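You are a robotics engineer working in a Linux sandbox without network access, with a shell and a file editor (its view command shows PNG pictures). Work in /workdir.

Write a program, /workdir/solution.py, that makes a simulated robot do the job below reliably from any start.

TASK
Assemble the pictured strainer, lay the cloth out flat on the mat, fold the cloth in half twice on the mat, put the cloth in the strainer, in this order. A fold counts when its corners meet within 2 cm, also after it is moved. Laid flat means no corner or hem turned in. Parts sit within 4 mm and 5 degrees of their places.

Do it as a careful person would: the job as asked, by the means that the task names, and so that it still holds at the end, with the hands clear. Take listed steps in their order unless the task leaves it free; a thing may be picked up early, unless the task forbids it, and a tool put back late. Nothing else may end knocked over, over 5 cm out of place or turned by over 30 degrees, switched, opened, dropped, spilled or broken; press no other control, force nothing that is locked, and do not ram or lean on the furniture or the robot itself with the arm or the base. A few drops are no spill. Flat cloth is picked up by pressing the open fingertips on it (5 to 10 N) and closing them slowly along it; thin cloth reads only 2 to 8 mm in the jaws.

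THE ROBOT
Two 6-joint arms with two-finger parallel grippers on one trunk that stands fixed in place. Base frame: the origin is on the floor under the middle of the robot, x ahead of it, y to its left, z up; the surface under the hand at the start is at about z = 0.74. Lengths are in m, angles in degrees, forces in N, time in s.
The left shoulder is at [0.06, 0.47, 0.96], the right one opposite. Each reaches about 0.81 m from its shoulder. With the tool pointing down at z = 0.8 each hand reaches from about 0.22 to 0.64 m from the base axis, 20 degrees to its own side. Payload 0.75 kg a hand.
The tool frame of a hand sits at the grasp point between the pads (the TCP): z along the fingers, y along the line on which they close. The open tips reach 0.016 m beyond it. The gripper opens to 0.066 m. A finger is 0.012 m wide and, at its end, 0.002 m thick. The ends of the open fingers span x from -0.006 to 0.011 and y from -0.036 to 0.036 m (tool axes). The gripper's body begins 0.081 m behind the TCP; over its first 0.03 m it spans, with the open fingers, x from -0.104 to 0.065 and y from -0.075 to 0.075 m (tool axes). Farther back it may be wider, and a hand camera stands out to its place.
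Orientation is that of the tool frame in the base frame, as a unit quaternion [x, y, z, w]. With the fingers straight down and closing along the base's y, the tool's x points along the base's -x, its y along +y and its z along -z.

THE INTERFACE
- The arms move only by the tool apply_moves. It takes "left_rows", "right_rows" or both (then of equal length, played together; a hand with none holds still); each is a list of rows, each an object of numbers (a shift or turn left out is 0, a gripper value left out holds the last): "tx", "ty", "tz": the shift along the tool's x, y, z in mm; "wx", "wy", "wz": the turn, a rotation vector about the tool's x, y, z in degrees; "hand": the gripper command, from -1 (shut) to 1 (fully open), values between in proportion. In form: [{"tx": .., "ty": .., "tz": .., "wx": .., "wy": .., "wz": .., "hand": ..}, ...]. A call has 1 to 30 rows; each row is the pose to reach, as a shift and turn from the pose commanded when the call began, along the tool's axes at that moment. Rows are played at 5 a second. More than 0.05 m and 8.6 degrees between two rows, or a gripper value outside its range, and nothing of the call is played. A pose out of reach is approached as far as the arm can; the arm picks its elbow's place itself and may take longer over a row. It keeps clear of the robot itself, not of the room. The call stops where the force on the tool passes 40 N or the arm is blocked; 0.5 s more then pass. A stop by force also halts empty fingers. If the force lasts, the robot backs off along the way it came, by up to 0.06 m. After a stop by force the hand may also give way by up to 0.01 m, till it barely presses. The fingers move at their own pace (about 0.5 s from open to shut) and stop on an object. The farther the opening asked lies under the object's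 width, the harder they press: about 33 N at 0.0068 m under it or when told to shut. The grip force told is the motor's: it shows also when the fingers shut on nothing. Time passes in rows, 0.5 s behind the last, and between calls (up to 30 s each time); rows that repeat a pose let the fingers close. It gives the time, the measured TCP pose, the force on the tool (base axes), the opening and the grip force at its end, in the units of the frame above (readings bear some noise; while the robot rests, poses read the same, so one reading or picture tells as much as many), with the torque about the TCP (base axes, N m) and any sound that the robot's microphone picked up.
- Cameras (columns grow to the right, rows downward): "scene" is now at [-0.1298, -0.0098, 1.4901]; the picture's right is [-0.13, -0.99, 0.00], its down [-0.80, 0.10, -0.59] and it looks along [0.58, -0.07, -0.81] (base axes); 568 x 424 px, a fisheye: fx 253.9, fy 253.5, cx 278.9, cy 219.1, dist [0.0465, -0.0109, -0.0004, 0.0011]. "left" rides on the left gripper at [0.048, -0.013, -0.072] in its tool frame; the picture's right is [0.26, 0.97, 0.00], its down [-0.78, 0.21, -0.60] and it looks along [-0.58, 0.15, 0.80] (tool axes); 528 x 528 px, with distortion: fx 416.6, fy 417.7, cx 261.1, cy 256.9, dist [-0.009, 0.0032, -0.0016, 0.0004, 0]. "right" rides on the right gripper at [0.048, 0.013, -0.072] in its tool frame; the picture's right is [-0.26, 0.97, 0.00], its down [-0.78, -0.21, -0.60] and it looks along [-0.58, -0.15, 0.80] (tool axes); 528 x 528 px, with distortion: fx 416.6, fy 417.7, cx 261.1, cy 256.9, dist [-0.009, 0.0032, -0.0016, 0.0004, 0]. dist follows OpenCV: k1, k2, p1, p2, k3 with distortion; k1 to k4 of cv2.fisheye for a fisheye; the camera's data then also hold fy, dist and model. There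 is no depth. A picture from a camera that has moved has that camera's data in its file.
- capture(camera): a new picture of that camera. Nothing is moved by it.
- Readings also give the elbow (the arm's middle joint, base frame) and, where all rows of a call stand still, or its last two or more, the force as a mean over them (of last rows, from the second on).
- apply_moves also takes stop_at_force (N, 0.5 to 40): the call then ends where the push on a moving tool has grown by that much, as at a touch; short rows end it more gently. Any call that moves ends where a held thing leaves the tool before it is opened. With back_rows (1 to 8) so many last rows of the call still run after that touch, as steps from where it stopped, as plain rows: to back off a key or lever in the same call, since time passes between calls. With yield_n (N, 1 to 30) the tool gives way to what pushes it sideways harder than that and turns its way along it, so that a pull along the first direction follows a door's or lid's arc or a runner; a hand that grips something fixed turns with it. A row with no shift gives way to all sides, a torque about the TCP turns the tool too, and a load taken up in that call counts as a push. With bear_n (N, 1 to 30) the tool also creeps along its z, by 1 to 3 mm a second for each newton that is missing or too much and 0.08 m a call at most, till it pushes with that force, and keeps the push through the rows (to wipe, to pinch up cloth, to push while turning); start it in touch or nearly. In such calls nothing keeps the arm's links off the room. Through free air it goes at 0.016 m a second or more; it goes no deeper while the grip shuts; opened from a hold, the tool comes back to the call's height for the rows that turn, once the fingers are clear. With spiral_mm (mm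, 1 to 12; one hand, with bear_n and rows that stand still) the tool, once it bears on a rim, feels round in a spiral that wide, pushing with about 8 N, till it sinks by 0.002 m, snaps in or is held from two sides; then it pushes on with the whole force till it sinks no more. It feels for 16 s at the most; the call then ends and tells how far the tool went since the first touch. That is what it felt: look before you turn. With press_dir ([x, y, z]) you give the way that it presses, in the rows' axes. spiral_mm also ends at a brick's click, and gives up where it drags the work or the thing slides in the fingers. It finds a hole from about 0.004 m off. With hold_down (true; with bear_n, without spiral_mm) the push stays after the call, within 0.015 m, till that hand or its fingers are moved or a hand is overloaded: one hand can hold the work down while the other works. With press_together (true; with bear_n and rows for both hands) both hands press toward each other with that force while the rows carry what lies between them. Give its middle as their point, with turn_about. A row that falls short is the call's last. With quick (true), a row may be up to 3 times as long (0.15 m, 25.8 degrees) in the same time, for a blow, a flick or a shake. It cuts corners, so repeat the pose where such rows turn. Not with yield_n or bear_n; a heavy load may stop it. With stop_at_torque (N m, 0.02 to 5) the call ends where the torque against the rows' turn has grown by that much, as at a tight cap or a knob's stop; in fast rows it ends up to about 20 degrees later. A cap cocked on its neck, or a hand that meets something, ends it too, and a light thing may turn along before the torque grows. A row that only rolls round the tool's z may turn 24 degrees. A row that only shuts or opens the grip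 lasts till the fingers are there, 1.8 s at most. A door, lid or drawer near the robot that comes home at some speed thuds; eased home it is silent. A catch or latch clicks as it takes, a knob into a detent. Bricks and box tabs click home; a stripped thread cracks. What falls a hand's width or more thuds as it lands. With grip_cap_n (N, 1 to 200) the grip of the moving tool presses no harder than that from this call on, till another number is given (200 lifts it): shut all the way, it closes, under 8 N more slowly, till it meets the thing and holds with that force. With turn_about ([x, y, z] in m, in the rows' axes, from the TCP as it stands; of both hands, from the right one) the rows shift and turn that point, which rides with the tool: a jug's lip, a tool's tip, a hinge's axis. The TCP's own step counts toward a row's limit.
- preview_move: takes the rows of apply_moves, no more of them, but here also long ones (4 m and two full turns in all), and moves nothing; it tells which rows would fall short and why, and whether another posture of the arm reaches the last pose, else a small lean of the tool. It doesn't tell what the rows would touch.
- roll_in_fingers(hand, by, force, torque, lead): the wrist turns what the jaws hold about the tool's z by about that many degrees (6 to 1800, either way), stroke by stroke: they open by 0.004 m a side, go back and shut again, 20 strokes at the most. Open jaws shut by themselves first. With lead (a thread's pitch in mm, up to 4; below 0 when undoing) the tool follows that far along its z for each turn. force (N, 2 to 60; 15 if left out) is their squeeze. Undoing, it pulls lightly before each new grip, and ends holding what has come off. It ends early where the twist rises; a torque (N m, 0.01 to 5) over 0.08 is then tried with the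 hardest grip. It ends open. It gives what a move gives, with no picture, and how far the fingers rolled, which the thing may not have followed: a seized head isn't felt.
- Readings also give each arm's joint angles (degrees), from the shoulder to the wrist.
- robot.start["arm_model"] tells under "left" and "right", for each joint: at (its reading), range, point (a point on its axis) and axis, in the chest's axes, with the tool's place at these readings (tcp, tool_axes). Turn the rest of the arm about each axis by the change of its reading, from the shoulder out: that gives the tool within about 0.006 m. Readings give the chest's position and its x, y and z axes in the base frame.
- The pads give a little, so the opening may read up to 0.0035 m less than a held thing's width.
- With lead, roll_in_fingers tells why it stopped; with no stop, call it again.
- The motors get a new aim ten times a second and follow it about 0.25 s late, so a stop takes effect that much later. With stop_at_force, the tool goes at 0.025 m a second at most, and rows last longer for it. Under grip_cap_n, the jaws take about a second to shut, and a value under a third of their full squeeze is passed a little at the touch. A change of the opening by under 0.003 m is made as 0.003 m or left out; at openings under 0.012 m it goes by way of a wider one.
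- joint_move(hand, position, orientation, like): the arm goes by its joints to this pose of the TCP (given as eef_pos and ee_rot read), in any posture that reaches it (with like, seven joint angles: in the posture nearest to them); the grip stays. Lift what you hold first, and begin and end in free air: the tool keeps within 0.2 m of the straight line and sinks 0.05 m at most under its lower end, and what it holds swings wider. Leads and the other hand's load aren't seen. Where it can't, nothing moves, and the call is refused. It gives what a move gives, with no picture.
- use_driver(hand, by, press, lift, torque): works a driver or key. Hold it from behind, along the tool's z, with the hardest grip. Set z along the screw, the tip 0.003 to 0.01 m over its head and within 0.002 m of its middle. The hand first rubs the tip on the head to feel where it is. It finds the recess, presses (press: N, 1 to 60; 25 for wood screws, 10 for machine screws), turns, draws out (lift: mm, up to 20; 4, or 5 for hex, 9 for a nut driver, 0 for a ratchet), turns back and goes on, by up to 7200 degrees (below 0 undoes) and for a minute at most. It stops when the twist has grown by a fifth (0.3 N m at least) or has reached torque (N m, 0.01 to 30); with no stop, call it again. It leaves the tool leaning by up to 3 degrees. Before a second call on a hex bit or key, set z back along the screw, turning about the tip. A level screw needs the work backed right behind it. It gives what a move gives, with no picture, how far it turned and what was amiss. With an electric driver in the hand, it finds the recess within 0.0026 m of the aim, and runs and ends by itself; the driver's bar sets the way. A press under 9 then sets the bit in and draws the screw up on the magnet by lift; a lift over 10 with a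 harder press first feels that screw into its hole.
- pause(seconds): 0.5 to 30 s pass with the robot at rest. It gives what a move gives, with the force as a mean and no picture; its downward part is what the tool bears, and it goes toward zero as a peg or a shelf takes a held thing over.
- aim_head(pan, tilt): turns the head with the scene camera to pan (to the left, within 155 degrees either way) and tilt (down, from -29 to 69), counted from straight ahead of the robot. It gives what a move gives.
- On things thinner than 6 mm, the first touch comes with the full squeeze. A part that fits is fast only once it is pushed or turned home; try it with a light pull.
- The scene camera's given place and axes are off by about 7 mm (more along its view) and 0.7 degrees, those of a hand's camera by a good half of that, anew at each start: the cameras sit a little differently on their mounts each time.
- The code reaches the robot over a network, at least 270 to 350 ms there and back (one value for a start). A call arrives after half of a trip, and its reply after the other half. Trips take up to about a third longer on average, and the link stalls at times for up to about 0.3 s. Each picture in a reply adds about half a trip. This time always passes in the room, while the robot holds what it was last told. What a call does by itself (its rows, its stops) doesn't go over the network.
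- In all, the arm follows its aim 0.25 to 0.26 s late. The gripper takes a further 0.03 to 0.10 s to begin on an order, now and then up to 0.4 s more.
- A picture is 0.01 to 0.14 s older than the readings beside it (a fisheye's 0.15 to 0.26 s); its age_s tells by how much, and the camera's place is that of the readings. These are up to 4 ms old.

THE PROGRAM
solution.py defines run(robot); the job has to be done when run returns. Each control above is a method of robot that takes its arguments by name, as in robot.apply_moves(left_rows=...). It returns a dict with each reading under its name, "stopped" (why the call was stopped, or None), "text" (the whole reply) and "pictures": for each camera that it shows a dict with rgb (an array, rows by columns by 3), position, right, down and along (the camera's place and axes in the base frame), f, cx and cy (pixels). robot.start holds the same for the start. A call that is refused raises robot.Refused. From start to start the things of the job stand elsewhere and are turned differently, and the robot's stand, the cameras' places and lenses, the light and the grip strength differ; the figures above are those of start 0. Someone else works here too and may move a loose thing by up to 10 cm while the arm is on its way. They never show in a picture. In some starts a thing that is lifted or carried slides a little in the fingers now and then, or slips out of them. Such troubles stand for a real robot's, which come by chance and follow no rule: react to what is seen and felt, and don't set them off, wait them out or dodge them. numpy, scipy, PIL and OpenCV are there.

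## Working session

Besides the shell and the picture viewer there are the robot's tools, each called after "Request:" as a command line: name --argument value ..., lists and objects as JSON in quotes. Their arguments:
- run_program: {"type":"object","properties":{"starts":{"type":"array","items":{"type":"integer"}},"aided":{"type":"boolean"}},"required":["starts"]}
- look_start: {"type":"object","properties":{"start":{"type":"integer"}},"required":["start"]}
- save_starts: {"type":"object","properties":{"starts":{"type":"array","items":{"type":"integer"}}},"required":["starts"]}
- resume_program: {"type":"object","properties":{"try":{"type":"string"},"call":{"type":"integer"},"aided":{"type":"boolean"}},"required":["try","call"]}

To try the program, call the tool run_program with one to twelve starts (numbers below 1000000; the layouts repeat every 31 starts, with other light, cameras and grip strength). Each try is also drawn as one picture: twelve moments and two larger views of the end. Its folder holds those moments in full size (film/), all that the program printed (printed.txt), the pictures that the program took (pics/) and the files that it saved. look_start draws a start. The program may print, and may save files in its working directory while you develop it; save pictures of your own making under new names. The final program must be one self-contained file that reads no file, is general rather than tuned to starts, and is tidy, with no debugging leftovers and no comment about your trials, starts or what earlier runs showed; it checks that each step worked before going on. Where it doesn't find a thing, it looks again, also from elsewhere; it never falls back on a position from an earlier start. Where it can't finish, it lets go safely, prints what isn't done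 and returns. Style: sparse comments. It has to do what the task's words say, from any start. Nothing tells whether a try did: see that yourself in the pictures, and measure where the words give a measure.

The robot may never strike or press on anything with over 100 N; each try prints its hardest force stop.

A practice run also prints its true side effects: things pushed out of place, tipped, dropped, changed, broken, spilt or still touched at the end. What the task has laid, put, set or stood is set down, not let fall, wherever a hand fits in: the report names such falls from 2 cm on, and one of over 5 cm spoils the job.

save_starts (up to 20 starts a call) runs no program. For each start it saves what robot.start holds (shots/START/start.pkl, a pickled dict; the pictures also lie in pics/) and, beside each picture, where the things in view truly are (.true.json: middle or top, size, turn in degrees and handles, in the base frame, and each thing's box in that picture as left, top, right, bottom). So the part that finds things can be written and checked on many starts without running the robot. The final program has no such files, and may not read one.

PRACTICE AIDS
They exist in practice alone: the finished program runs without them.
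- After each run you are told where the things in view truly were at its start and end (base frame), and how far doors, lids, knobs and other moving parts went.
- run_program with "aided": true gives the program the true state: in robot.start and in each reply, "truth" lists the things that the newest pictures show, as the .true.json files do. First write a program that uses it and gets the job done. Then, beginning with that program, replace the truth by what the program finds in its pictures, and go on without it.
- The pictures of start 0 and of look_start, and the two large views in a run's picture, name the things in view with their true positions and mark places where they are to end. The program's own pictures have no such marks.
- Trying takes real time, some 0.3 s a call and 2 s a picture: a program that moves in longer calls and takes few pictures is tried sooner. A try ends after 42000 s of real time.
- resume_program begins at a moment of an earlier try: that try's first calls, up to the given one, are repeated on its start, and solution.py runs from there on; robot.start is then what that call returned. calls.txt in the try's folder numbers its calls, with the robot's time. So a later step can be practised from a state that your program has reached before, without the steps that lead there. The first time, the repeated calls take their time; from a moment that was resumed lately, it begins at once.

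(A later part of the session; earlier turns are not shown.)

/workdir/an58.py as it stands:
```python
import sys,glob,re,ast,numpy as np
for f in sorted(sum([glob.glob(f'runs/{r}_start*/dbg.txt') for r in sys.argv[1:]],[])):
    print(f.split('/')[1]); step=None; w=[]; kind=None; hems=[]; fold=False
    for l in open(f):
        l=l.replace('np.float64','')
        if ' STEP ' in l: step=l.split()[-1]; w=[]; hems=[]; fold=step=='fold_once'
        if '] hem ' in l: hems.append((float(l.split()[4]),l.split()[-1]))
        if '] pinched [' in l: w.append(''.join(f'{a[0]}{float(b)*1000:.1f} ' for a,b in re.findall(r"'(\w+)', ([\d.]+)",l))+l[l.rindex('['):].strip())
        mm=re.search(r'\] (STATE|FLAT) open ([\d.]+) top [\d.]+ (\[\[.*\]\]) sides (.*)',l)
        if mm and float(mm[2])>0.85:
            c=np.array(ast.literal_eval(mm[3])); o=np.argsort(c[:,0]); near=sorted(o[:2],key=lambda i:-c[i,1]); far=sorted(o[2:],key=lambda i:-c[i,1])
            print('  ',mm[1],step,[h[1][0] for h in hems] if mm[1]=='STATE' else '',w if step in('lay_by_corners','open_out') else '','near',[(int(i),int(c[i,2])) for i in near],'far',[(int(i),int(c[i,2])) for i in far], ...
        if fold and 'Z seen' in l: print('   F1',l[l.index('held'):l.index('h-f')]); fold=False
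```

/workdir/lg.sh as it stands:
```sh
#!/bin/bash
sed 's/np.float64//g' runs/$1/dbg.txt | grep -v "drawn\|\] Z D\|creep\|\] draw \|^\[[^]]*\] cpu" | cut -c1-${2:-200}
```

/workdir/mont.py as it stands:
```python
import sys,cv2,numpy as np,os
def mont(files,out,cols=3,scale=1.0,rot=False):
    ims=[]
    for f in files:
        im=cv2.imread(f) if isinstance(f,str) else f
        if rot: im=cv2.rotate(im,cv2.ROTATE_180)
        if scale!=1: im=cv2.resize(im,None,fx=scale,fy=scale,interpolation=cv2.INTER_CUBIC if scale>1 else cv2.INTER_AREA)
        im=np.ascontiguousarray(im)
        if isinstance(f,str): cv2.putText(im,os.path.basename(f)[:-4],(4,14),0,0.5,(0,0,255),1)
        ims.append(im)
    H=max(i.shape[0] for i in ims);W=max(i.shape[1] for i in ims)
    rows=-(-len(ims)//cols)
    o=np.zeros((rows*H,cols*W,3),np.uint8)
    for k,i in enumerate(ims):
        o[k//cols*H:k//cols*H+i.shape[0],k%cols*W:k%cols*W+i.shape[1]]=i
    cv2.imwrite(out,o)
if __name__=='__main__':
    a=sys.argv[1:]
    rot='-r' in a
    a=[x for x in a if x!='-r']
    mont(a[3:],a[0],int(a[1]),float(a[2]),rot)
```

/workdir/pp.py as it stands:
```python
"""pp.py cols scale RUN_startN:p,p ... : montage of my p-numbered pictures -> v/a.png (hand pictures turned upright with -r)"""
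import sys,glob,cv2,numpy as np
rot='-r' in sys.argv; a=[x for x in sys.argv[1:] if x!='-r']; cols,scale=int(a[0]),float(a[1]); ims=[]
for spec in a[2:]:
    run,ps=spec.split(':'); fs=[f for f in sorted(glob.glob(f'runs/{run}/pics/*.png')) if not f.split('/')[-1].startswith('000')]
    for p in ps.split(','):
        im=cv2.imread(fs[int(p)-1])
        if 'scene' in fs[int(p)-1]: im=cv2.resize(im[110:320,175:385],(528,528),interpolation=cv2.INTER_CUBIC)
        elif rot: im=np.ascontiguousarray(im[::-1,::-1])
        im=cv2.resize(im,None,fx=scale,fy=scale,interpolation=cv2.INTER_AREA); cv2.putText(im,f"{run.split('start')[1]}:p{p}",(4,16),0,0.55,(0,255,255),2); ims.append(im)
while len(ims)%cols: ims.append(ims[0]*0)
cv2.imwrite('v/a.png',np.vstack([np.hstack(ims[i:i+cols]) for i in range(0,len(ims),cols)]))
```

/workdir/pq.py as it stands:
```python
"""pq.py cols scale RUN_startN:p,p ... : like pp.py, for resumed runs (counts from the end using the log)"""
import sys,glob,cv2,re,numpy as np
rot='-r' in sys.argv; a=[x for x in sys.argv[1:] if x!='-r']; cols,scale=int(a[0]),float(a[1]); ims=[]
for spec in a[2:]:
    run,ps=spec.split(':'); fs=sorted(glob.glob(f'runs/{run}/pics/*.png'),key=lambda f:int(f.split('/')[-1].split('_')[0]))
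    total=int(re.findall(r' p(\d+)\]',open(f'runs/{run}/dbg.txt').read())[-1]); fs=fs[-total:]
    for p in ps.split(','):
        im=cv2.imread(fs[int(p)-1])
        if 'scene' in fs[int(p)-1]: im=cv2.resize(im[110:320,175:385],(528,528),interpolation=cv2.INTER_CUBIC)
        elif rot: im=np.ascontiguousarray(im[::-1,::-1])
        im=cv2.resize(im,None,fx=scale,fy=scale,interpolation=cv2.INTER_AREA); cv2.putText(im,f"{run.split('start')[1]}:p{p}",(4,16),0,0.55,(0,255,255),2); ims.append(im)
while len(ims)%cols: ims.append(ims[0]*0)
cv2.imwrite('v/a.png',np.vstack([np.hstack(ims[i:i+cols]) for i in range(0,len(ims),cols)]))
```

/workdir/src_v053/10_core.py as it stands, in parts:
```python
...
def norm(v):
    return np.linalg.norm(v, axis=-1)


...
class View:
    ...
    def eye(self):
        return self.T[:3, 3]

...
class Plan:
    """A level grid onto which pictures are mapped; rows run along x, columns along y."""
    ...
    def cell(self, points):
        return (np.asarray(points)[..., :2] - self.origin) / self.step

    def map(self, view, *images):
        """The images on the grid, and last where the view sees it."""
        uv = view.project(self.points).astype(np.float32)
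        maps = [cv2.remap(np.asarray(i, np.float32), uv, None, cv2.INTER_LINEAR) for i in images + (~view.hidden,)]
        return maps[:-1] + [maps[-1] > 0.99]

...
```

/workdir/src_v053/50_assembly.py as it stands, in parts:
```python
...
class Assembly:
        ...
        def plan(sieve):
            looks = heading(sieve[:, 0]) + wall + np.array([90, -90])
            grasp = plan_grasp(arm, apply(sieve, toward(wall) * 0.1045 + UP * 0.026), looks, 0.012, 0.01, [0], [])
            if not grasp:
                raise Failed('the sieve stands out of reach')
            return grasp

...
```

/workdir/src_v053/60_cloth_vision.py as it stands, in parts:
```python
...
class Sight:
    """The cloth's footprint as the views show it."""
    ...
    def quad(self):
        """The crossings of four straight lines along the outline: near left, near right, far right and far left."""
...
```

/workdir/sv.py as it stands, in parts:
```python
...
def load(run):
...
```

```bash
cd /workdir; ./lg.sh 055_start15 190 | grep -v "pressed\|DONE\|curtain" | head -60
```

```text
[1 477s p0] restored 15
[6 480s p2] STATE open 0.8 top 0.772 [[549, 138, 1], [361, 174, 3], [302, -93, 1], [554, -108, 20]] sides [191 273 253 247]
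[6 480s p2] STEP lay_by_corners
[6 480s p2] hem 2.2186 [2, 1] [1, 2] True near
[12 499s p2] pinched [('left', 0.0023, array([ 0.9, -1.9,  0.3])), ('right', 0.0023, array([-0.8, -1.4,  0.8]))] [32, 32]
[16 507s p2] [2.3, 2.3]
[28 537s p6] STATE open 0.97 top 0.759 [[311, 144, 3], [583, 127, 11], [575, -136, 11], [310, -130, 11]] sides [273 263 265 274]
[28 537s p6] square? 1.0436 [274. 280. 273. 274.] 0.008
[28 537s p6] blunt [[-0.6, 3.2, 0.0], [10.8, 1.5, 0.0], [-2.1, 1.9, 0.0], [9.8, -3.2, 0.0]] [(0.7), (6.4), (2.4), (2.1)]
[28 537s p6] STEP lay_by_corners
[28 537s p6] hem 1.5934 [0, 8] [0, 3] True near
[36 558s p6] pinched [('left', 0.0023, array([1.1, 2.2, 0.8])), ('right', 0.0023, array([1. , 0.6, 1.4]))] [32, 32]
[40 565s p6] [2.3, 2.3]
[48 590s p8] STATE open 0.89 top 0.771 [[549, 130, 27], [311, 120, 1], [321, -154, 1], [542, -132, 4]] sides [240 274 222 263]
[48 590s p8] square? 0.9503 [277. 246. 272. 249.] 0.02
[48 590s p8] blunt [[-1.1, -1.9, 0.0], [1.9, 1.4, 0.0], [4.6, -2.9, 0.0], [0.0, 0.0, 0.0]] [(3.1), (2.4), (3.2), (1.5)]
[56 606s p8] pinched [('left', 0.0023, array([-2.8,  3.6,  0.6])), ('right', 0.0008, array([ 2. , -1.2,  1.7]))] [30, 32]
[56 606s p8] held open 0.87 top 0.76 [[536, 135, 10], [324, 131, 2], [318, -142, 1], [533, -124, 1]] sides [212 273 216 259]
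[61 613s p8] pinched [('left', 0.03, array([ 1. , -0.5,  0.6])), ('right', 0.0323, array([-2.7,  5. ,  1.2]))] [0, 0]
[61 613s p8] spread open 0.89 top 0.758 [[557, 131, 14], [316, 121, 2], [323, -151, 1], [549, -132, 1]] sides [242 272 227 263]
[62 616s p8] CRIMPED open 0.89 top 0.762 [[551, 132, 18], [316, 121, 2], [323, -151, 1], [545, -133, 4]] sides [236 272 223 265]
[72 632s p10] pinched [('left', 0.0, array([0.3, 0.4, 0.7])), ('right', 0.0, array([ 1. , -0.6,  1.4]))] [0, 0]
[73 635s p10] PRESSED open 0.89 top 0.761 [[547, 132, 17], [316, 121, 2], [323, -151, 1], [543, -134, 4]] sides [232 272 221 266]
[79 641s p14] STEP lay_by_corners
[79 641s p14] hem 1.5565 [2, 1] [1, 2] True near
[86 659s p14] STOPPED stopped in row 2 (left hand): the held thing left the tool; the commanded pose is now the measured one
[87 660s p14] pinched [('left', 0.0027, array([ 0.2, -1.8,  0.6])), ('right', 0.0027, array([2.6, 1.1, 1.1]))] [32, 32]
[91 668s p14] [2.3, 2.7]
[105 695s p18] STATE open 0.98 top 0.759 [[308, 139, 5], [579, 136, 10], [565, -133, 14], [312, -136, 1]] sides [271 269 253 275]
[105 695s p18] square? 1.0459 [275. 278. 280. 274.] 0.0111
[105 695s p18] blunt [[1.5, -1.5, 0.0], [3.6, 2.9, 0.0], [-6.5, 2.3, 0.0], [5.7, -1.4, 0.0]] [(2.2), (4.9), (7.1), (2.4)]
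[105 695s p18] Traceback (most recent call last):
  File "solution.py", line 2800, in run
    fn(Recorder(robot))
    ~~^^^^^^^^^^^^^^^^^
  File "solution.py", line 3014, in run
    crimp(work, {arm: Pinch(p + unit(quad.mean(0) - p) * 0.024, heading(p - quad.mean(0)) + 90, 0.034) for arm, p in zip(rig.arms, quad[[3, 2]])})
    ~~~~~^^^^^^^^^^^^^^^^^^^^^^^^^^^^^^^^^^^^^^^^^^^^^^^^^^^^^^^^^^^^^^^^^^^^^^^^^^^^^^^^^^^^^^^^^^^^^^^^^^^^^^^^^^^^^^^^^^^^^^^^^^^^^^^^^^^^^^^^^
  File "solution.py", line 2981, in crimp
    work.pinch(pinches, poses, tries=1)
    ~~~~~~~~~~^^^^^^^^^^^^^^^^^^^^^^^^^
  File "solution.py", line 1884, in pinch
    rig, arms = self.rig, list(poses)
                          ~~~~^^^^^^^
TypeError: 'NoneType' object is not iterable
```

```bash
cd /workdir && python3 pq.py 4 0.9 055_start15:5,6,7,8,9,10,17,18
```

```text
(no output)
```

View /workdir/v/a.png

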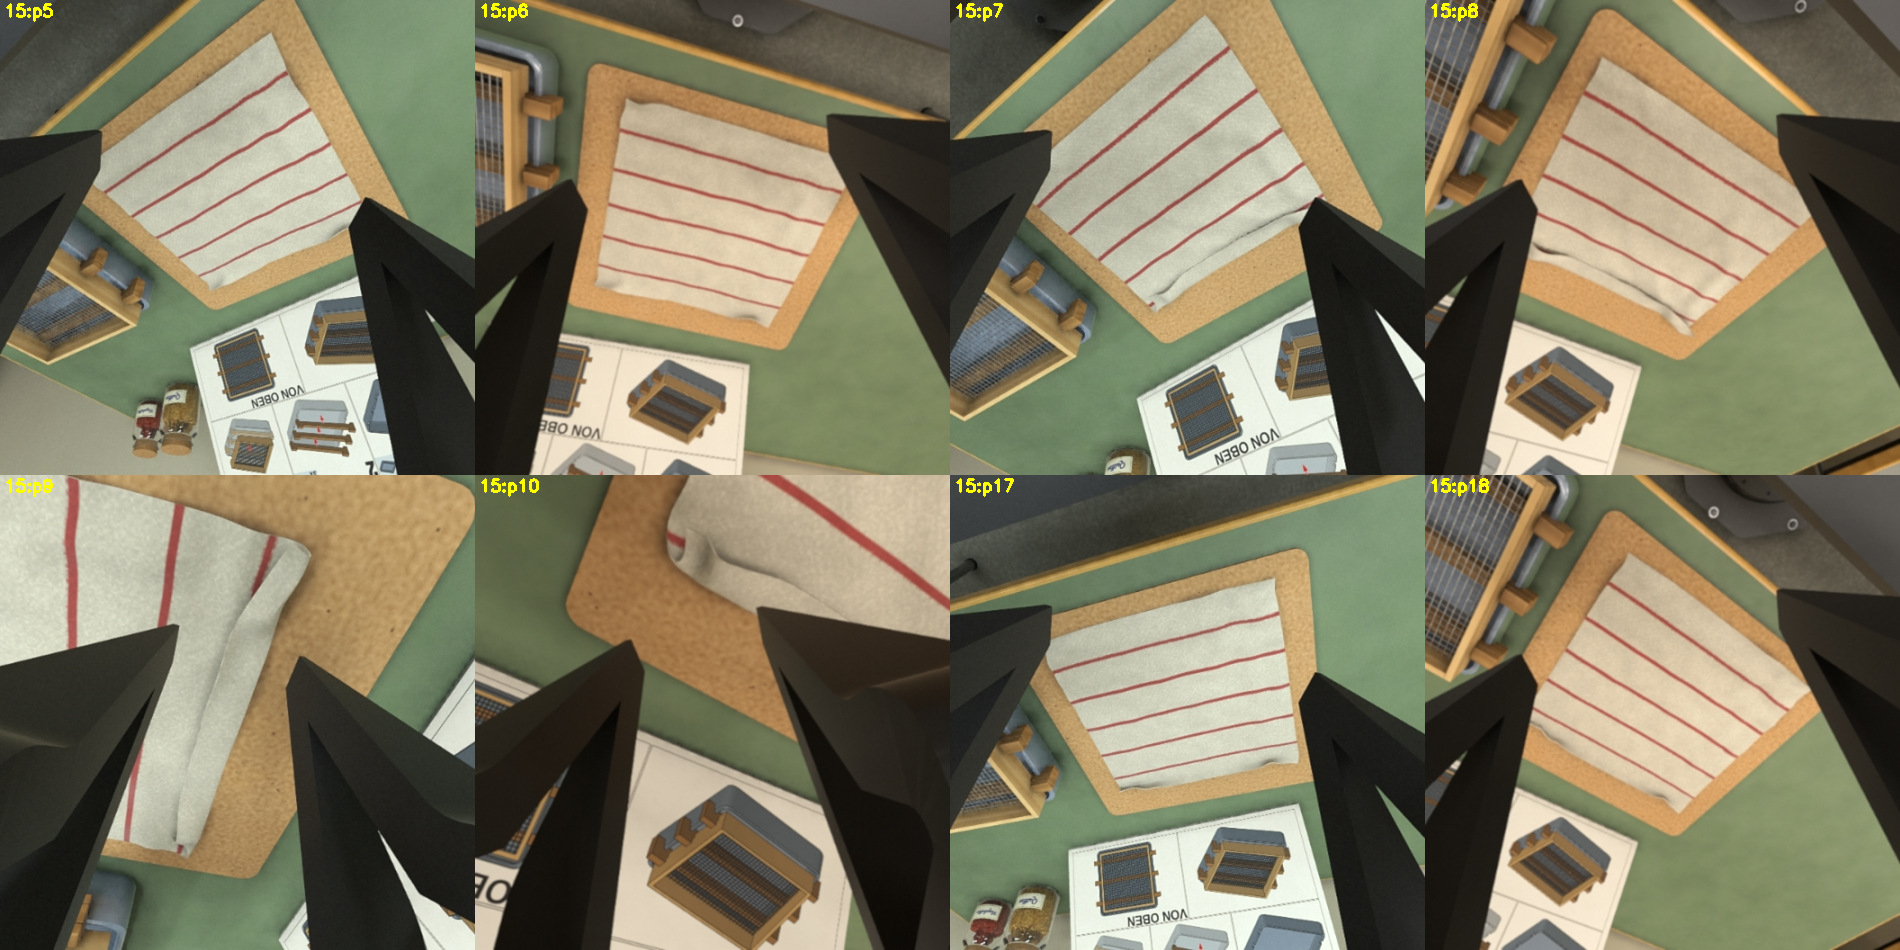

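```bash
cd /workdir && python3 pq.py 4 0.9 054_start7:13,14,15,16; sed 's/np.float64//g' runs/054_start7/dbg.txt | awk '/turnover right/{f=1} f&&/Z laid/{exit} f' | cut -c1-120
```

```text
[60 809s p12] turnover right 180 75 50 [ 0.4856 -0.0541  0.76  ]
[64 818s p12] creep [([0.1, -0.8, 0.4], (6.1))]
[65 820s p12] creep [([1.1, -0.0, 0.4], (3.6))]
[66 820s p12] creep [([-0.7, -0.0, -0.3], (2.2))]
[67 822s p12] creep [([0.8, 0.1, 0.3], (2.1))]
[68 823s p12] creep [([0.3, -0.2, -0.6], (1.2))]
[69 824s p12] creep [([-1.2, -1.4, -0.5], (1.2))]
[70 825s p12] creep [([-0.1, 1.0, -0.2], (1.5))]
[71 826s p12] creep [([-0.4, 1.1, 0.3], (6.5))]
[72 828s p12] creep [([-0.5, -0.1, 0.3], (10.5))]
[72 828s p12] Z under held [-1, 1, 5] free [-3, 19, 21] h-f [-241, -1, 11] h [-12, -13] z [1, 22, 25, 20] most 244 [49.6
[74 830s p13] Z clamped held [-1, 1, 5] free [-3, 19, 21] h-f [-241, -1, 11] h [-12, -13] z [1, 22, 25, 20] most 244 [0.
[74 830s p13] bite left []
[80 837s p14] creep [([0.7, -0.0, 0.1], (5.4))]
[81 839s p14] creep [([1.0, 2.2, 0.8], (3.6))]
[82 840s p14] creep [([-0.3, 0.7, -0.6], (1.5))]
[83 841s p14] creep [([0.2, 0.1, 0.8], (2.2))]
[84 842s p14] creep [([-0.6, -0.8, -0.5], (1.0))]
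[85 843s p14] creep [([0.9, 0.2, 0.6], (2.0))]
[86 844s p14] creep [([-0.1, -0.1, 0.3], (1.7))]
[87 845s p14] creep [([-0.1, 1.7, -0.6], (5.3))]
[88 846s p14] creep [([0.3, 0.2, -0.9], (9.0))]
[88 846s p14] Z under held [-1, 1, 5] free [-3, 19, 21] h-f [-241, -2, 12] h [-12, -13] z [1, 22, 26, 21] most 244 [50.4
[90 849s p15] Z clamped held [-1, 1, 5] free [-4, 19, 21] h-f [-242, -3, 12] h [-12, -13] z [1, 22, 26, 21] most 245 [2.
[90 849s p15] bite left []
```

View /workdir/v/a.png

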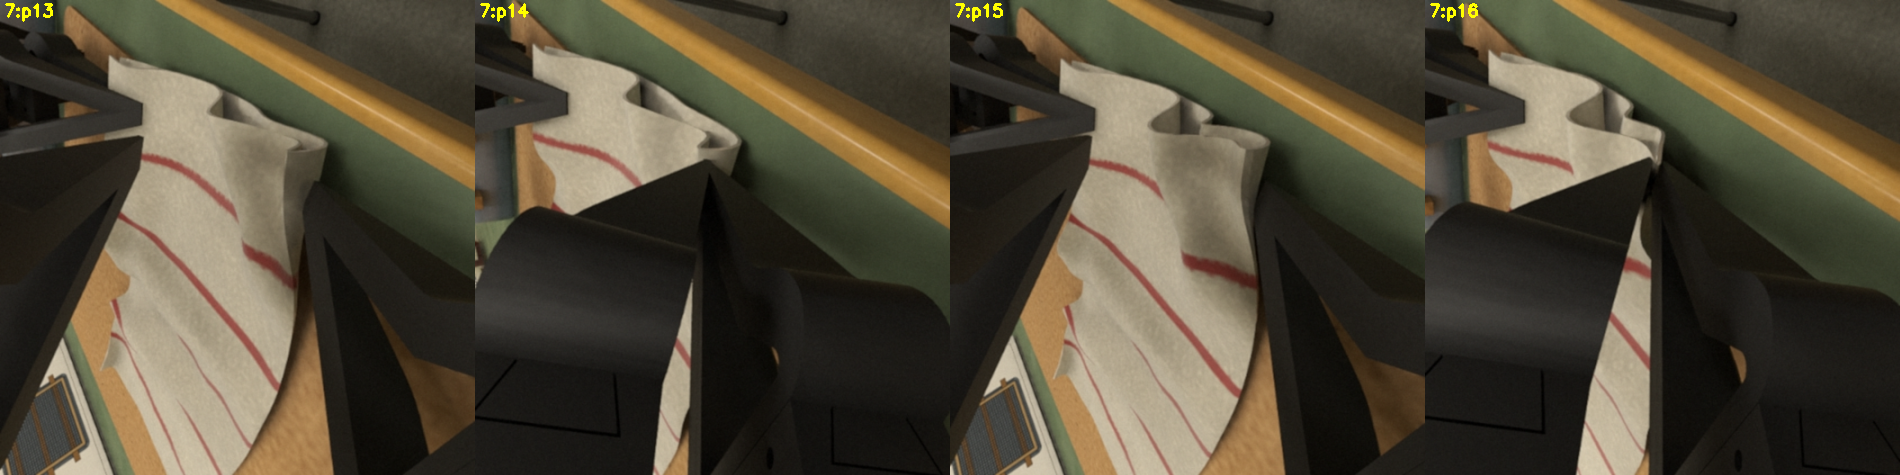

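```bash
cd /workdir && cat an54.py; echo; cat sv.py | head -30; echo; cat replay.py | head -40; sed -n 95,212p src/10_core.py
```

```text
import sv,sys,cv2,numpy as np
from mont import mont
m=sv.m; ims=[]
for spec in sys.argv[1:]:
    run,idx=spec.split(':'); mat,get,S=sv.load(run)
    for p in map(int,idx.split(',')):
        i,vs,centre,c=[s for s in S if s[0]<=p][-1]
        views=[get(j) for j in vs]; s=m.Sight(views,centre); plan=s.plan
        im=sv.mosaic(views,plan); cc=np.round(plan.cell(s.outline)).astype(int); im[cc[:,0],cc[:,1]]=(255,0,0)
        g=lambda a:cv2.cvtColor(np.uint8(np.clip(a,0,1)*255),cv2.COLOR_GRAY2BGR)
        for x in (im,g(m.hull(plan,views,m.linen)),g(m.hull(plan,views,m.bright))): ims.append(np.ascontiguousarray(x[150:450,150:450][::-1,::-1]))
        print(p,s.area,s.whole,(s.rectangle()[1]*1000).round(),s.rectangle()[2])
mont(ims,'/workdir/v/a.png',3,1.0)

"""Offline access to the Sights of a run: sights(run) -> list of (pic index, views, centre, true corners)"""
import replay,pickle,numpy as np,cv2,sys,os
from pv import pics
m=replay.module()
def load(run):
    start,calls,notes=pickle.load(open(f'/workdir/runs/{run}/log.pkl','rb'))
    P=pics(run); metas=[(c,p) for call in calls if not isinstance(call[2],str) for c,p in call[2]['pictures'].items()]
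    N={k['index']:k for t,n,k in notes if t=='view'}
    def raw(i):
        p=dict(metas[i-1][1]); p['rgb']=cv2.imread(P[i-1])[...,::-1].copy(); return p
    cache=f'/workdir/runs/{run}/cal.pkl'
    for t,n,k in notes:
        if t=='cal': pickle.dump((k['mat'],k['cams'],k['true_mat']),open(cache,'wb'))
    if not os.path.exists(cache):
        dbg=m.dbg; m.dbg=lambda *a:None; m.DBG['pics']=0
        rec=m.Recorder(replay.Fake('/workdir/runs/'+run)); rig=m.Rig(rec); mat=m.calibrate(rig); m.dbg=dbg
        pickle.dump((mat,{a.name:(a.balance,a.fingers) for a in rig.arms}|{'scene':(rig.scene_balance,None)},np.array(m.truth('mat')[0]['top']) if m.truth('mat') else None),open(cache,'wb'))
    mat,cams,true_mat=pickle.load(open(cache,'rb'))
    def get(i):
        v=m.View(raw(i),*cams[metas[i-1][0]]); v.T=N[i]['T']; v.index=i; v.name=metas[i-1][0]; return v
    out=[]
    for t,n,k in notes:
        if t=='sight':
            c=m.apply(mat,np.array(k['cloth'][0]['own_corners'])-true_mat) if k['cloth'] else None
            out.append((k['views'][-1] if k['views'] else 0,k['views'],k['centre'],c))
    return mat,get,out
def mosaic(views,plan):
    best=np.zeros(plan.shape); im=np.zeros(plan.shape+(3,),np.float32)
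    for v in views:
        rgb,dark,seen=plan.map(v,v.rgb,v.dark); q=seen*(dark<0.5)*(v.eye[2]-plan.z)/m.norm(plan.points-v.eye)**2

"""replay.py RUN_DIR [draw]: runs solution.py on the logged replies of a try"""
import sys,os,pickle,glob,cv2,numpy as np,runpy,shutil
class End(BaseException): pass
class Fake:
    class Refused(Exception): pass
    def __init__(s,d):
        s.start,s.calls,s.notes=pickle.load(open(d+'/log.pkl','rb')); s.i=0
        s.pics=[f for f in sorted(glob.glob(d+'/pics/*.png'),key=lambda f:int(os.path.basename(f).split('_')[0])) if not os.path.basename(f).startswith('000_')]
        n=sum(len(c[2]['pictures']) for c in s.calls if not isinstance(c[2],str)); s.pics=s.pics[len(s.pics)-n:]; s.k=0
    def __getattr__(s,name):
        def call(**k):
            if s.i>=len(s.calls) or s.calls[s.i][0]!=name: raise End(f'replay ends at call {s.i}')
            r=s.calls[s.i][2]; s.i+=1
            if isinstance(r,str): raise s.Refused(r)
            r=dict(r); r['pictures']={c:dict(p) for c,p in r['pictures'].items()}
            for c,p in r['pictures'].items():
                assert c in s.pics[s.k]; p['rgb']=cv2.imread(s.pics[s.k])[...,::-1].copy(); s.k+=1
            return r
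        return call
def module(path='/workdir/solution.py'):
    os.environ.setdefault('DBGLOG','/tmp/dbg.txt')
    import importlib.util
    sp=importlib.util.spec_from_file_location('sol',path); m=importlib.util.module_from_spec(sp); sp.loader.exec_module(m); return m
if __name__=='__main__':
    if len(sys.argv)>2:
        shutil.rmtree('/workdir/draw',ignore_errors=True); os.makedirs('/workdir/draw'); os.environ['DRAW']='/workdir/draw'
    try: module().run(Fake(sys.argv[1]))
    except End as e: print(e)


def tool_down(yaw, lean=0.0, lean_heading=None):
    """Fingers down, the hand camera looking along yaw; the tips then swung by lean toward lean_heading."""
    axis = np.cross(toward(yaw if lean_heading is None else lean_heading), UP)
    return turn(axis * np.radians(lean)) @ spin(yaw) @ np.diag([-1.0, 1.0, -1.0])


def least_squares(residuals, x, scale=1.0, steps=5):
    """Gauss-Newton with Cauchy weights; x is in units of its prior spread about zero."""
    x = np.array(x, float)
    for _ in range(steps):
        r = residuals(x)
        J = np.stack([(residuals(x + 1e-3 * e) - r) / 1e-3 for e in np.eye(len(x))], 1)
        w = 1 / (1 + (r / scale) ** 2)
        x -= np.linalg.solve(J.T @ (J * w[:, None]) + np.eye(len(x)), J.T @ (w * r) + x)
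    return x


def disc(radius):
    size = 2 * int(round(radius)) + 1
    return cv2.getStructuringElement(cv2.MORPH_ELLIPSE, (size, size))


def blur(image, sigma):
    return cv2.GaussianBlur(np.asarray(image, np.float32), (0, 0), sigma)


# ---------------------------------------------------------------- pictures

class View:
    """One picture with its lens, its pose T and colour features."""

    def __init__(self, picture, balance, hidden=None):
        self.raw = np.asarray(picture['rgb'])[..., :3]
        axes = np.array([picture['right'], picture['down'], picture['along']]).T
        self.given = self.T = pose(picture['position'], orthonormal(axes))
        self.f = np.array([picture['f'], picture.get('fy', picture['f'])])
        self.c = np.array([picture['cx'], picture['cy']])
        self.dist = np.array(picture['dist'], float)
        self.fisheye = picture['model'] == 'fisheye'
        self.hidden = np.zeros(self.raw.shape[:2], bool) if hidden is None else hidden
        self.develop(balance)

    def develop(self, balance):
        self.rgb = self.raw.astype(np.float32) * np.float32(balance)
        logs = np.log(blur(self.rgb, 0.5 if self.fisheye else 0.8) + 4)
        self.red = logs[..., 0] - logs[..., 1]
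        self.blue = logs[..., 2] - logs[..., 1]
        self.light = logs[..., 1]
        self.dark = self.raw.max(2) < 55

    @property
    def eye(self):
        return self.T[:3, 3]

    def project(self, points):
        X = (np.asarray(points, float) - self.eye) @ self.T[:3, :3]
        d = self.dist
        if self.fisheye:
            r = np.hypot(X[..., 0], X[..., 1]) + 1e-12
            t = np.arctan2(r, X[..., 2])
            gain = t * np.polyval([d[3], d[2], d[1], d[0], 1], t * t) / r
            return X[..., :2] * gain[..., None] * self.f + self.c
        z = np.maximum(X[..., 2], 1e-3)
        x, y = X[..., 0] / z, X[..., 1] / z
        r2 = np.minimum(x * x + y * y, 2)
        k = np.polyval([d[4], d[1], d[0], 1], r2)
        u = x * k + 2 * d[2] * x * y + d[3] * (r2 + 2 * x * x)
        v = y * k + 2 * d[3] * x * y + d[2] * (r2 + 2 * y * y)
        return np.stack([u, v], -1) * self.f + self.c

    def own_rays(self, pixels):
        K = np.array([[self.f[0], 0, self.c[0]], [0, self.f[1], self.c[1]], [0, 0, 1]])
        undistort = cv2.fisheye.undistortPoints if self.fisheye else cv2.undistortPoints
        flat = undistort(np.asarray(pixels, float).reshape(-1, 1, 2), K, self.dist).reshape(-1, 2)
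        return np.c_[flat, np.ones(len(flat))]

    def land(self, own_rays, z):
        rays = own_rays @ self.T[:3, :3].T
        return self.eye + rays * ((z - self.eye[2]) / rays[:, 2])[:, None]

    @staticmethod
    def sample(image, pixels, outside=0.0):
        return map_coordinates(np.asarray(image, np.float32), [pixels[..., 1], pixels[..., 0]], order=1, cval=outside)


class Plan:
    """A level grid onto which pictures are mapped; rows run along x, columns along y."""

    def __init__(self, centre, half_x, half_y, step):
        self.step = step
        self.origin = np.array([centre[0] - half_x, centre[1] - half_y])
        self.z = centre[2]
        self.shape = (int(round(2 * half_x / step)) + 1, int(round(2 * half_y / step)) + 1)
        self.points = self.place(np.stack(np.indices(self.shape), -1))

    def place(self, cells):
        xy = self.origin + np.asarray(cells) * self.step
        return np.concatenate([xy, np.full(xy.shape[:-1] + (1,), self.z)], -1)

    def cell(self, points):
        return (np.asarray(points)[..., :2] - self.origin) / self.step

    def map(self, view, *images):
        """The images on the grid, and last where the view sees it."""
        uv = view.project(self.points).astype(np.float32)
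        maps = [cv2.remap(np.asarray(i, np.float32), uv, None, cv2.INTER_LINEAR) for i in images + (~view.hidden,)]
        return maps[:-1] + [maps[-1] > 0.99]

    def read(self, image, points):
        return View.sample(image, self.cell(points)[..., ::-1])

    def box(self, mask):
        """Middle, side lengths and heading of the smallest rectangle round the mask."""
        centre, size, angle = cv2.minAreaRect(np.argwhere(mask).astype(np.float32))
        return self.place(centre), np.array(size) * self.step, angle
```

```bash
cd /workdir && grep -n "def hull" -A10 src/*.py; cat > an59.py <<'EOF'
"""per-view corner crops of flat sights, with true corner heights"""
import sv,sys,cv2,numpy as np
from mont import mont
m=sv.m; ims=[]
for run in sys.argv[1:]:
    mat,get,S=sv.load(run)
    for i,vs,centre,c in S:
        if len(vs)<2 or m.norm(c-np.roll(c,1,0)).min()<0.245: continue
        views=[get(j) for j in vs]; s=m.Sight(views,centre); quad=s.quad()
        print(run,i,[np.round(v.eye-centre,2) for v in views])
        for p in quad:
            t=c[np.argmin(m.norm(c-p))]; plan=m.Plan(p,.035,.035,.0003)
            for v in views:
                rgb,seen=plan.map(v,v.rgb); im=np.ascontiguousarray(np.uint8(np.clip(rgb*(.5+.5*seen[...,None]),0,255))[...,::-1])
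                for q,col in ((p,(255,0,0)),(v.eye+(t-v.eye)*(plan.z-v.eye[2])/(t[2]-v.eye[2]),(0,0,255))): cv2.circle(im,tuple(int(x) for x in plan.cell(q)[::-1]),2,col,-1)
                im=np.ascontiguousarray(im[::-1,::-1]); cv2.putText(im,f'{i} {v.name[0]} z{(t[2]-m.MAT_TOP)*1000:.0f}',(3,14),0,.5,(0,255,255),2); ims.append(im)
mont(ims[:40],'/workdir/v/a.png',8,1.0)
EOF
python3 an59.py 055_start15
```

```text
src/15_shapes.py:117:def hull(plan, views, feature, alike=()):
src/15_shapes.py-118-    """The least of a feature over the views that see each cell with none of the like things in their line of sight."""
src/15_shapes.py-119-    least = np.full(plan.shape, np.inf)
src/15_shapes.py-120-    for view in views:
src/15_shapes.py-121-        value, seen = plan.map(view, feature(view))
src/15_shapes.py-122-        for shape, T in alike:
src/15_shapes.py-123-            check = seen & (value > 0.1)
src/15_shapes.py-124-            seen[check] = np.isinf(shape.depth(T, view.eye, plan.points[check]))
src/15_shapes.py-125-        least[seen] = np.minimum(least, value)[seen]
src/15_shapes.py-126-    return np.where(np.isfinite(least), least, 0)
src/15_shapes.py-127-
055_start15 4 [array([-0.16,  0.1 ,  0.4 ]), array([-0.21, -0.16,  0.35])]
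055_start15 6 [array([-0.23,  0.18,  0.39]), array([-0.25, -0.06,  0.42])]
055_start15 16 [array([-0.16,  0.1 ,  0.4 ]), array([-0.22, -0.16,  0.36])]
055_start15 18 [array([-0.28,  0.08,  0.39]), array([-0.21, -0.14,  0.42])]
```

View /workdir/v/a.png

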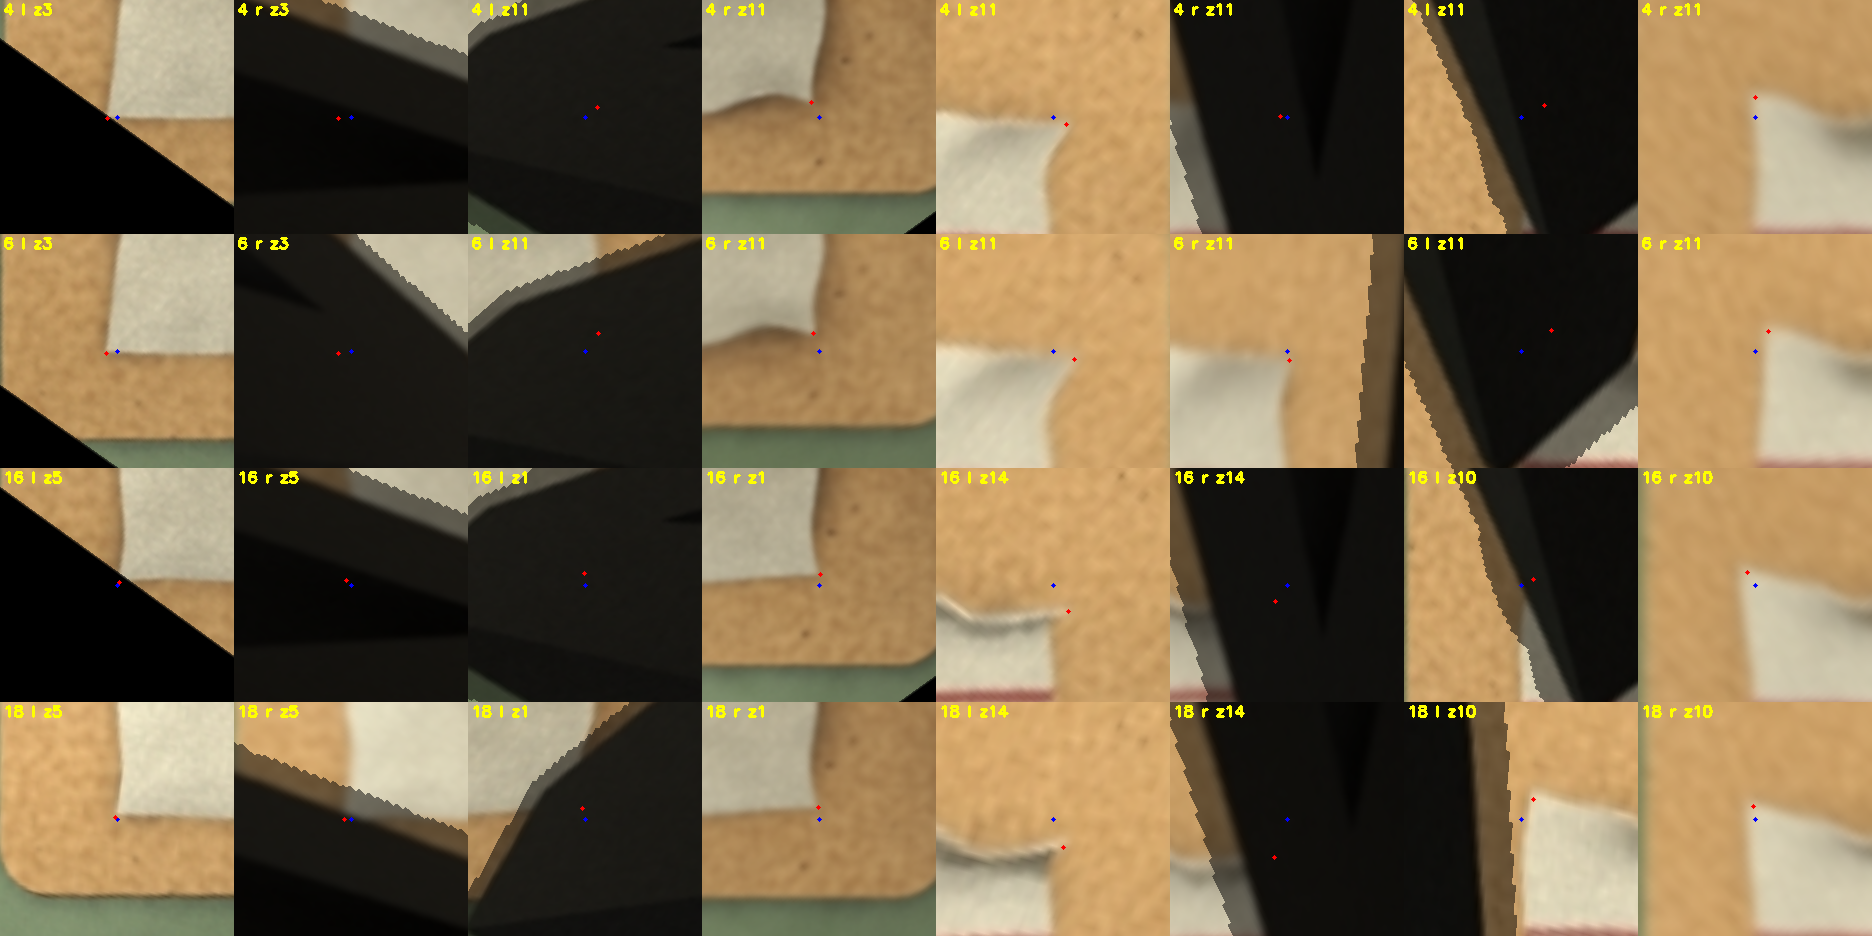

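```bash
cd /workdir && cat >> an58.py <<'EOF'
        if step in('fold_again','pat','lift_into_sieve') and 'Z seen' in l and int(l.split('most')[1].split()[0])<200: print('   ',step,l[l.index('held'):l.index(' h [')],l[l.index(' z ['):l.rindex('[')])
EOF
python3 an58.py 036 037 | grep -v "STATE" | cut -c1-150; for f in runs/03[89]_start*/dbg.txt; do tail -2 $f | cut -c1-100; done | head -8
```

```text
036_start1
   FLAT square_up   near [(0, 1), (3, 1)] far [(1, 4), (2, 9)] [275 271 272 276]
   F1 held [0, 1, 2] free [-2, 4, 3] 
    fold_again held [5, 8, -11] free [5, 0, 3] h-f [4, -7, 16]  z [3, 6, 15, 26] most 25 
    pat held [4, -8, -11] free [4, 0, 1] h-f [6, 4, 11]  z [2, 3, 8, 19] most 19 
   FLAT square_up   near [(2, 1), (3, 2)] far [(1, 9), (0, 12)] [273 273 275 273]
   F1 held [-3, 4, -1] free [0, 1, 3] 
036_start11
   FLAT square_up   near [(1, 18), (2, 1)] far [(0, 7), (3, 1)] [269 267 276 274]
   F1 held [5, -14, 0] free [-29, -25, 11] 
   FLAT square_up   near [(0, 3), (3, 1)] far [(1, 1), (2, 12)] [274 270 267 278]
   F1 held [-1, -3, 4] free [0, 1, 2] 
    fold_again held [6, 24, -12] free [1, 0, 3] h-f [7, -16, 7]  z [6, 9, 9, 21] most 32 
    pat held [3, 7, -16] free [1, 0, 3] h-f [8, -7, 10]  z [3, 6, 6, 22] most 23 
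    lift_into_sieve held [-4, -3, -18] free [-2, 2, 3] h-f [-5, 9, 9]  z [-2, 1, 0, 18] most 23 
    lift_into_sieve held [-5, -3, -16] free [-2, 2, 3] h-f [-4, 4, 11]  z [-3, 0, 1, 17] most 21 
    lift_into_sieve held [-1, -2, -9] free [-4, -4, 1] h-f [-9, 1, 5]  z [59, 60, 60, 69] most 14 
036_start14
   FLAT square_up   near [(3, 12), (0, 1)] far [(2, 7), (1, 13)] [269 272 268 268]
   F1 held [-33, 13, -2] free [7, 6, 11] 
   FLAT draw_on_mat   near [(2, 4), (1, 1)] far [(3, 12), (0, 10)] [272 274 272 270]
   F1 held [-3, -5, 4] free [-24, -3, 2] 
036_start2
   FLAT square_up   near [(0, 3), (3, 5)] far [(1, 10), (2, 10)] [268 261 272 271]
   F1 held [-1, 5, 10] free [0, 6, 8] 
    fold_again held [-1, 22, -13] free [6, -1, 8] h-f [7, -9, 13]  z [1, 9, 11, 24] most 32 
    pat held [-3, 6, -12] free [4, -1, 3] h-f [8, -1, 10]  z [1, 4, 6, 18] most 20 
    lift_into_sieve held [3, -10, -12] free [-21, 12, -1] h-f [-15, 9, 6]  z [67, 66, 67, 79] most 35 
036_start3
   FLAT square_up   near [(3, 4), (0, 1)] far [(2, 13), (1, 11)] [273 272 265 267]
   F1 held [-1, -3, 5] free [-1, -12, 3] 
    fold_again held [6, 18, -11] free [-12, 2, 0] h-f [-1, -2, 21]  z [3, 3, 19, 30] most 30 
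    pat held [3, 6, -11] free [-8, 4, 0] h-f [1, 5, 13]  z [1, 1, 9, 20] most 20 
    lift_into_sieve held [-4, -2, -13] free [8, -71, -3] h-f [-4, -35, 5]  z [62, 59, 59, 72] most 72 
036_start5
   FLAT square_up   near [(1, 1), (2, 1)] far [(0, 13), (3, 8)] [259 274 272 274]
   F1 held [2, 1, 2] free [-4, -5, 2] 
    fold_again held [4, 10, -17] free [-4, 2, 2] h-f [-5, -11, 16]  z [1, 3, 10, 27] most 31 
    pat held [6, -8, -9] free [-4, 2, 3] h-f [-4, -1, 10]  z [1, 4, 8, 17] most 18 
    lift_into_sieve held [-3, 14, -4] free [-52, -27, 0] h-f [-26, -15, 5]  z [59, 59, 62, 66] most 62 
036_start6
   FLAT square_up   near [(1, 3), (2, 4)] far [(0, 13), (3, 1)] [269 274 274 271]
   F1 held [2, 0, 2] free [-4, -3, 8] 
    fold_again held [3, 12, -3] free [-1, 4, 3] h-f [1, 2, 18]  z [1, 4, 19, 22] most 21 
    pat held [3, 7, -3] free [-2, 4, 1] h-f [1, 5, 18]  z [1, 2, 18, 21] most 20 
   FLAT square_up   near [(3, 13), (0, 4)] far [(2, 11), (1, 7)] [270 272 268 275]
   F1 held [-1, -9, 5] free [-17, -13, 15] 
036_start9
   FLAT square_up   near [(0, 3), (3, 5)] far [(1, 11), (2, 5)] [270 274 275 275]
   F1 held [-2, 5, 1] free [4, 6, 5] 
   FLAT square_up   near [(2, 6), (3, 6)] far [(1, 14), (0, 14)] [272 268 274 272]
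   F1 held [-2, 3, 1] free [0, 0, 9] 
037_start0
   FLAT square_up   near [(2, 1), (3, 1)] far [(1, 16), (0, 10)] [276 264 276 272]
   F1 held [-2, -2, 11] free [-11, -3, 11] 
    fold_again held [7, -25, -18] free [-2, -1, 7] h-f [-8, 4, 11]  z [3, 10, 8, 26] most 31 
    pat held [4, -18, -21] free [-1, -1, 4] h-f [-6, 0, 12]  z [2, 6, 5, 26] most 27 
037_start10
037_start12
   FLAT square_up   near [(3, 1), (0, 4)] far [(2, 6), (1, 12)] [269 274 271 277]
   F1 held [1, 7, 13] free [-3, 6, 1] 
037_start13
   FLAT square_up   near [(3, 8), (2, 2)] far [(0, 10), (1, 1)] [276 276 275 273]
   F1 held [5, 4, 1] free [1, 2, 14] 
    fold_again held [2, -16, -8] free [3, -3, 6] h-f [-9, 4, 13]  z [1, 7, 13, 21] most 24 
    pat held [1, -10, -7] free [3, -3, 5] h-f [-7, 1, 11]  z [1, 6, 11, 18] most 18 
    lift_into_sieve held [-1, -3, -6] free [0, -7, 1] h-f [-2, 8, 5]  z [59, 60, 62, 68] most 15 
037_start15
   FLAT square_up   near [(0, 3), (3, 12)] far [(1, 13), (2, 14)] [270 272 264 274]
   F1 held [-9, -3, 21] free [-1, -7, 13] 
    fold_again held [-75, 69, -14] free [-6, 0, 14] h-f [-49, 52, 4]  z [1, 15, 5, 19] most 124 
    pat held [-79, 69, -14] free [-6, 1, 14] h-f [-51, 47, 4]  z [1, 15, 5, 19] most 124 
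    lift_into_sieve held [101, 30, -2] free [0, 6, 14] h-f [71, 46, 9]  z [59, 73, 74, 76] most 137 
037_start4
   FLAT square_up   near [(0, 1), (3, 1)] far [(1, 13), (2, 3)] [270 275 275 277]
   F1 held [2, 0, 3] free [-4, -2, 8] 
    fold_again held [-3, -5, -6] free [-2, 0, 7] h-f [-3, 7, 12]  z [5, 12, 17, 23] most 20 
    pat held [1, -2, -2] free [-2, -1, 5] h-f [-1, 6, 3]  z [4, 9, 8, 10] most 9 
    lift_into_sieve held [-1, -6, -1] free [-3, 2, 3] h-f [3, 2, 5]  z [59, 62, 65, 66] most 9 
037_start7
   FLAT square_up   near [(2, 2), (3, 4)] far [(1, 19), (0, 1)] [270 261 277 276]
   F1 held [2, 2, 1] free [-18, -9, 20] 
    fold_again held [1, -9, -2] free [-8, 8, 15] h-f [-10, 0, 15]  z [1, 16, 22, 24] most 28 
    pat held [3, -7, -5] free [-5, 3, 10] h-f [-8, -2, 10]  z [1, 11, 14, 19] most 21 
    lift_into_sieve held [-5, -4, -6] free [3, 4, 11] h-f [-3, 11, 11]  z [-3, 8, 10, 16] most 24 
    lift_into_sieve held [-2, -2, -7] free [-18, 20, 7] h-f [-11, 18, 4]  z [59, 66, 63, 70] most 36 
037_start8
[369 745s p89] RESULT False
[370 748s p89] cpu 51.8496
[134 220s p36] RESULT True
[135 226s p36] cpu 11.2025
[283 521s p78] RESULT False
[284 524s p78] cpu 35.589
[383 791s p91] RESULT False
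[385 797s p91] cpu 58.5907
```

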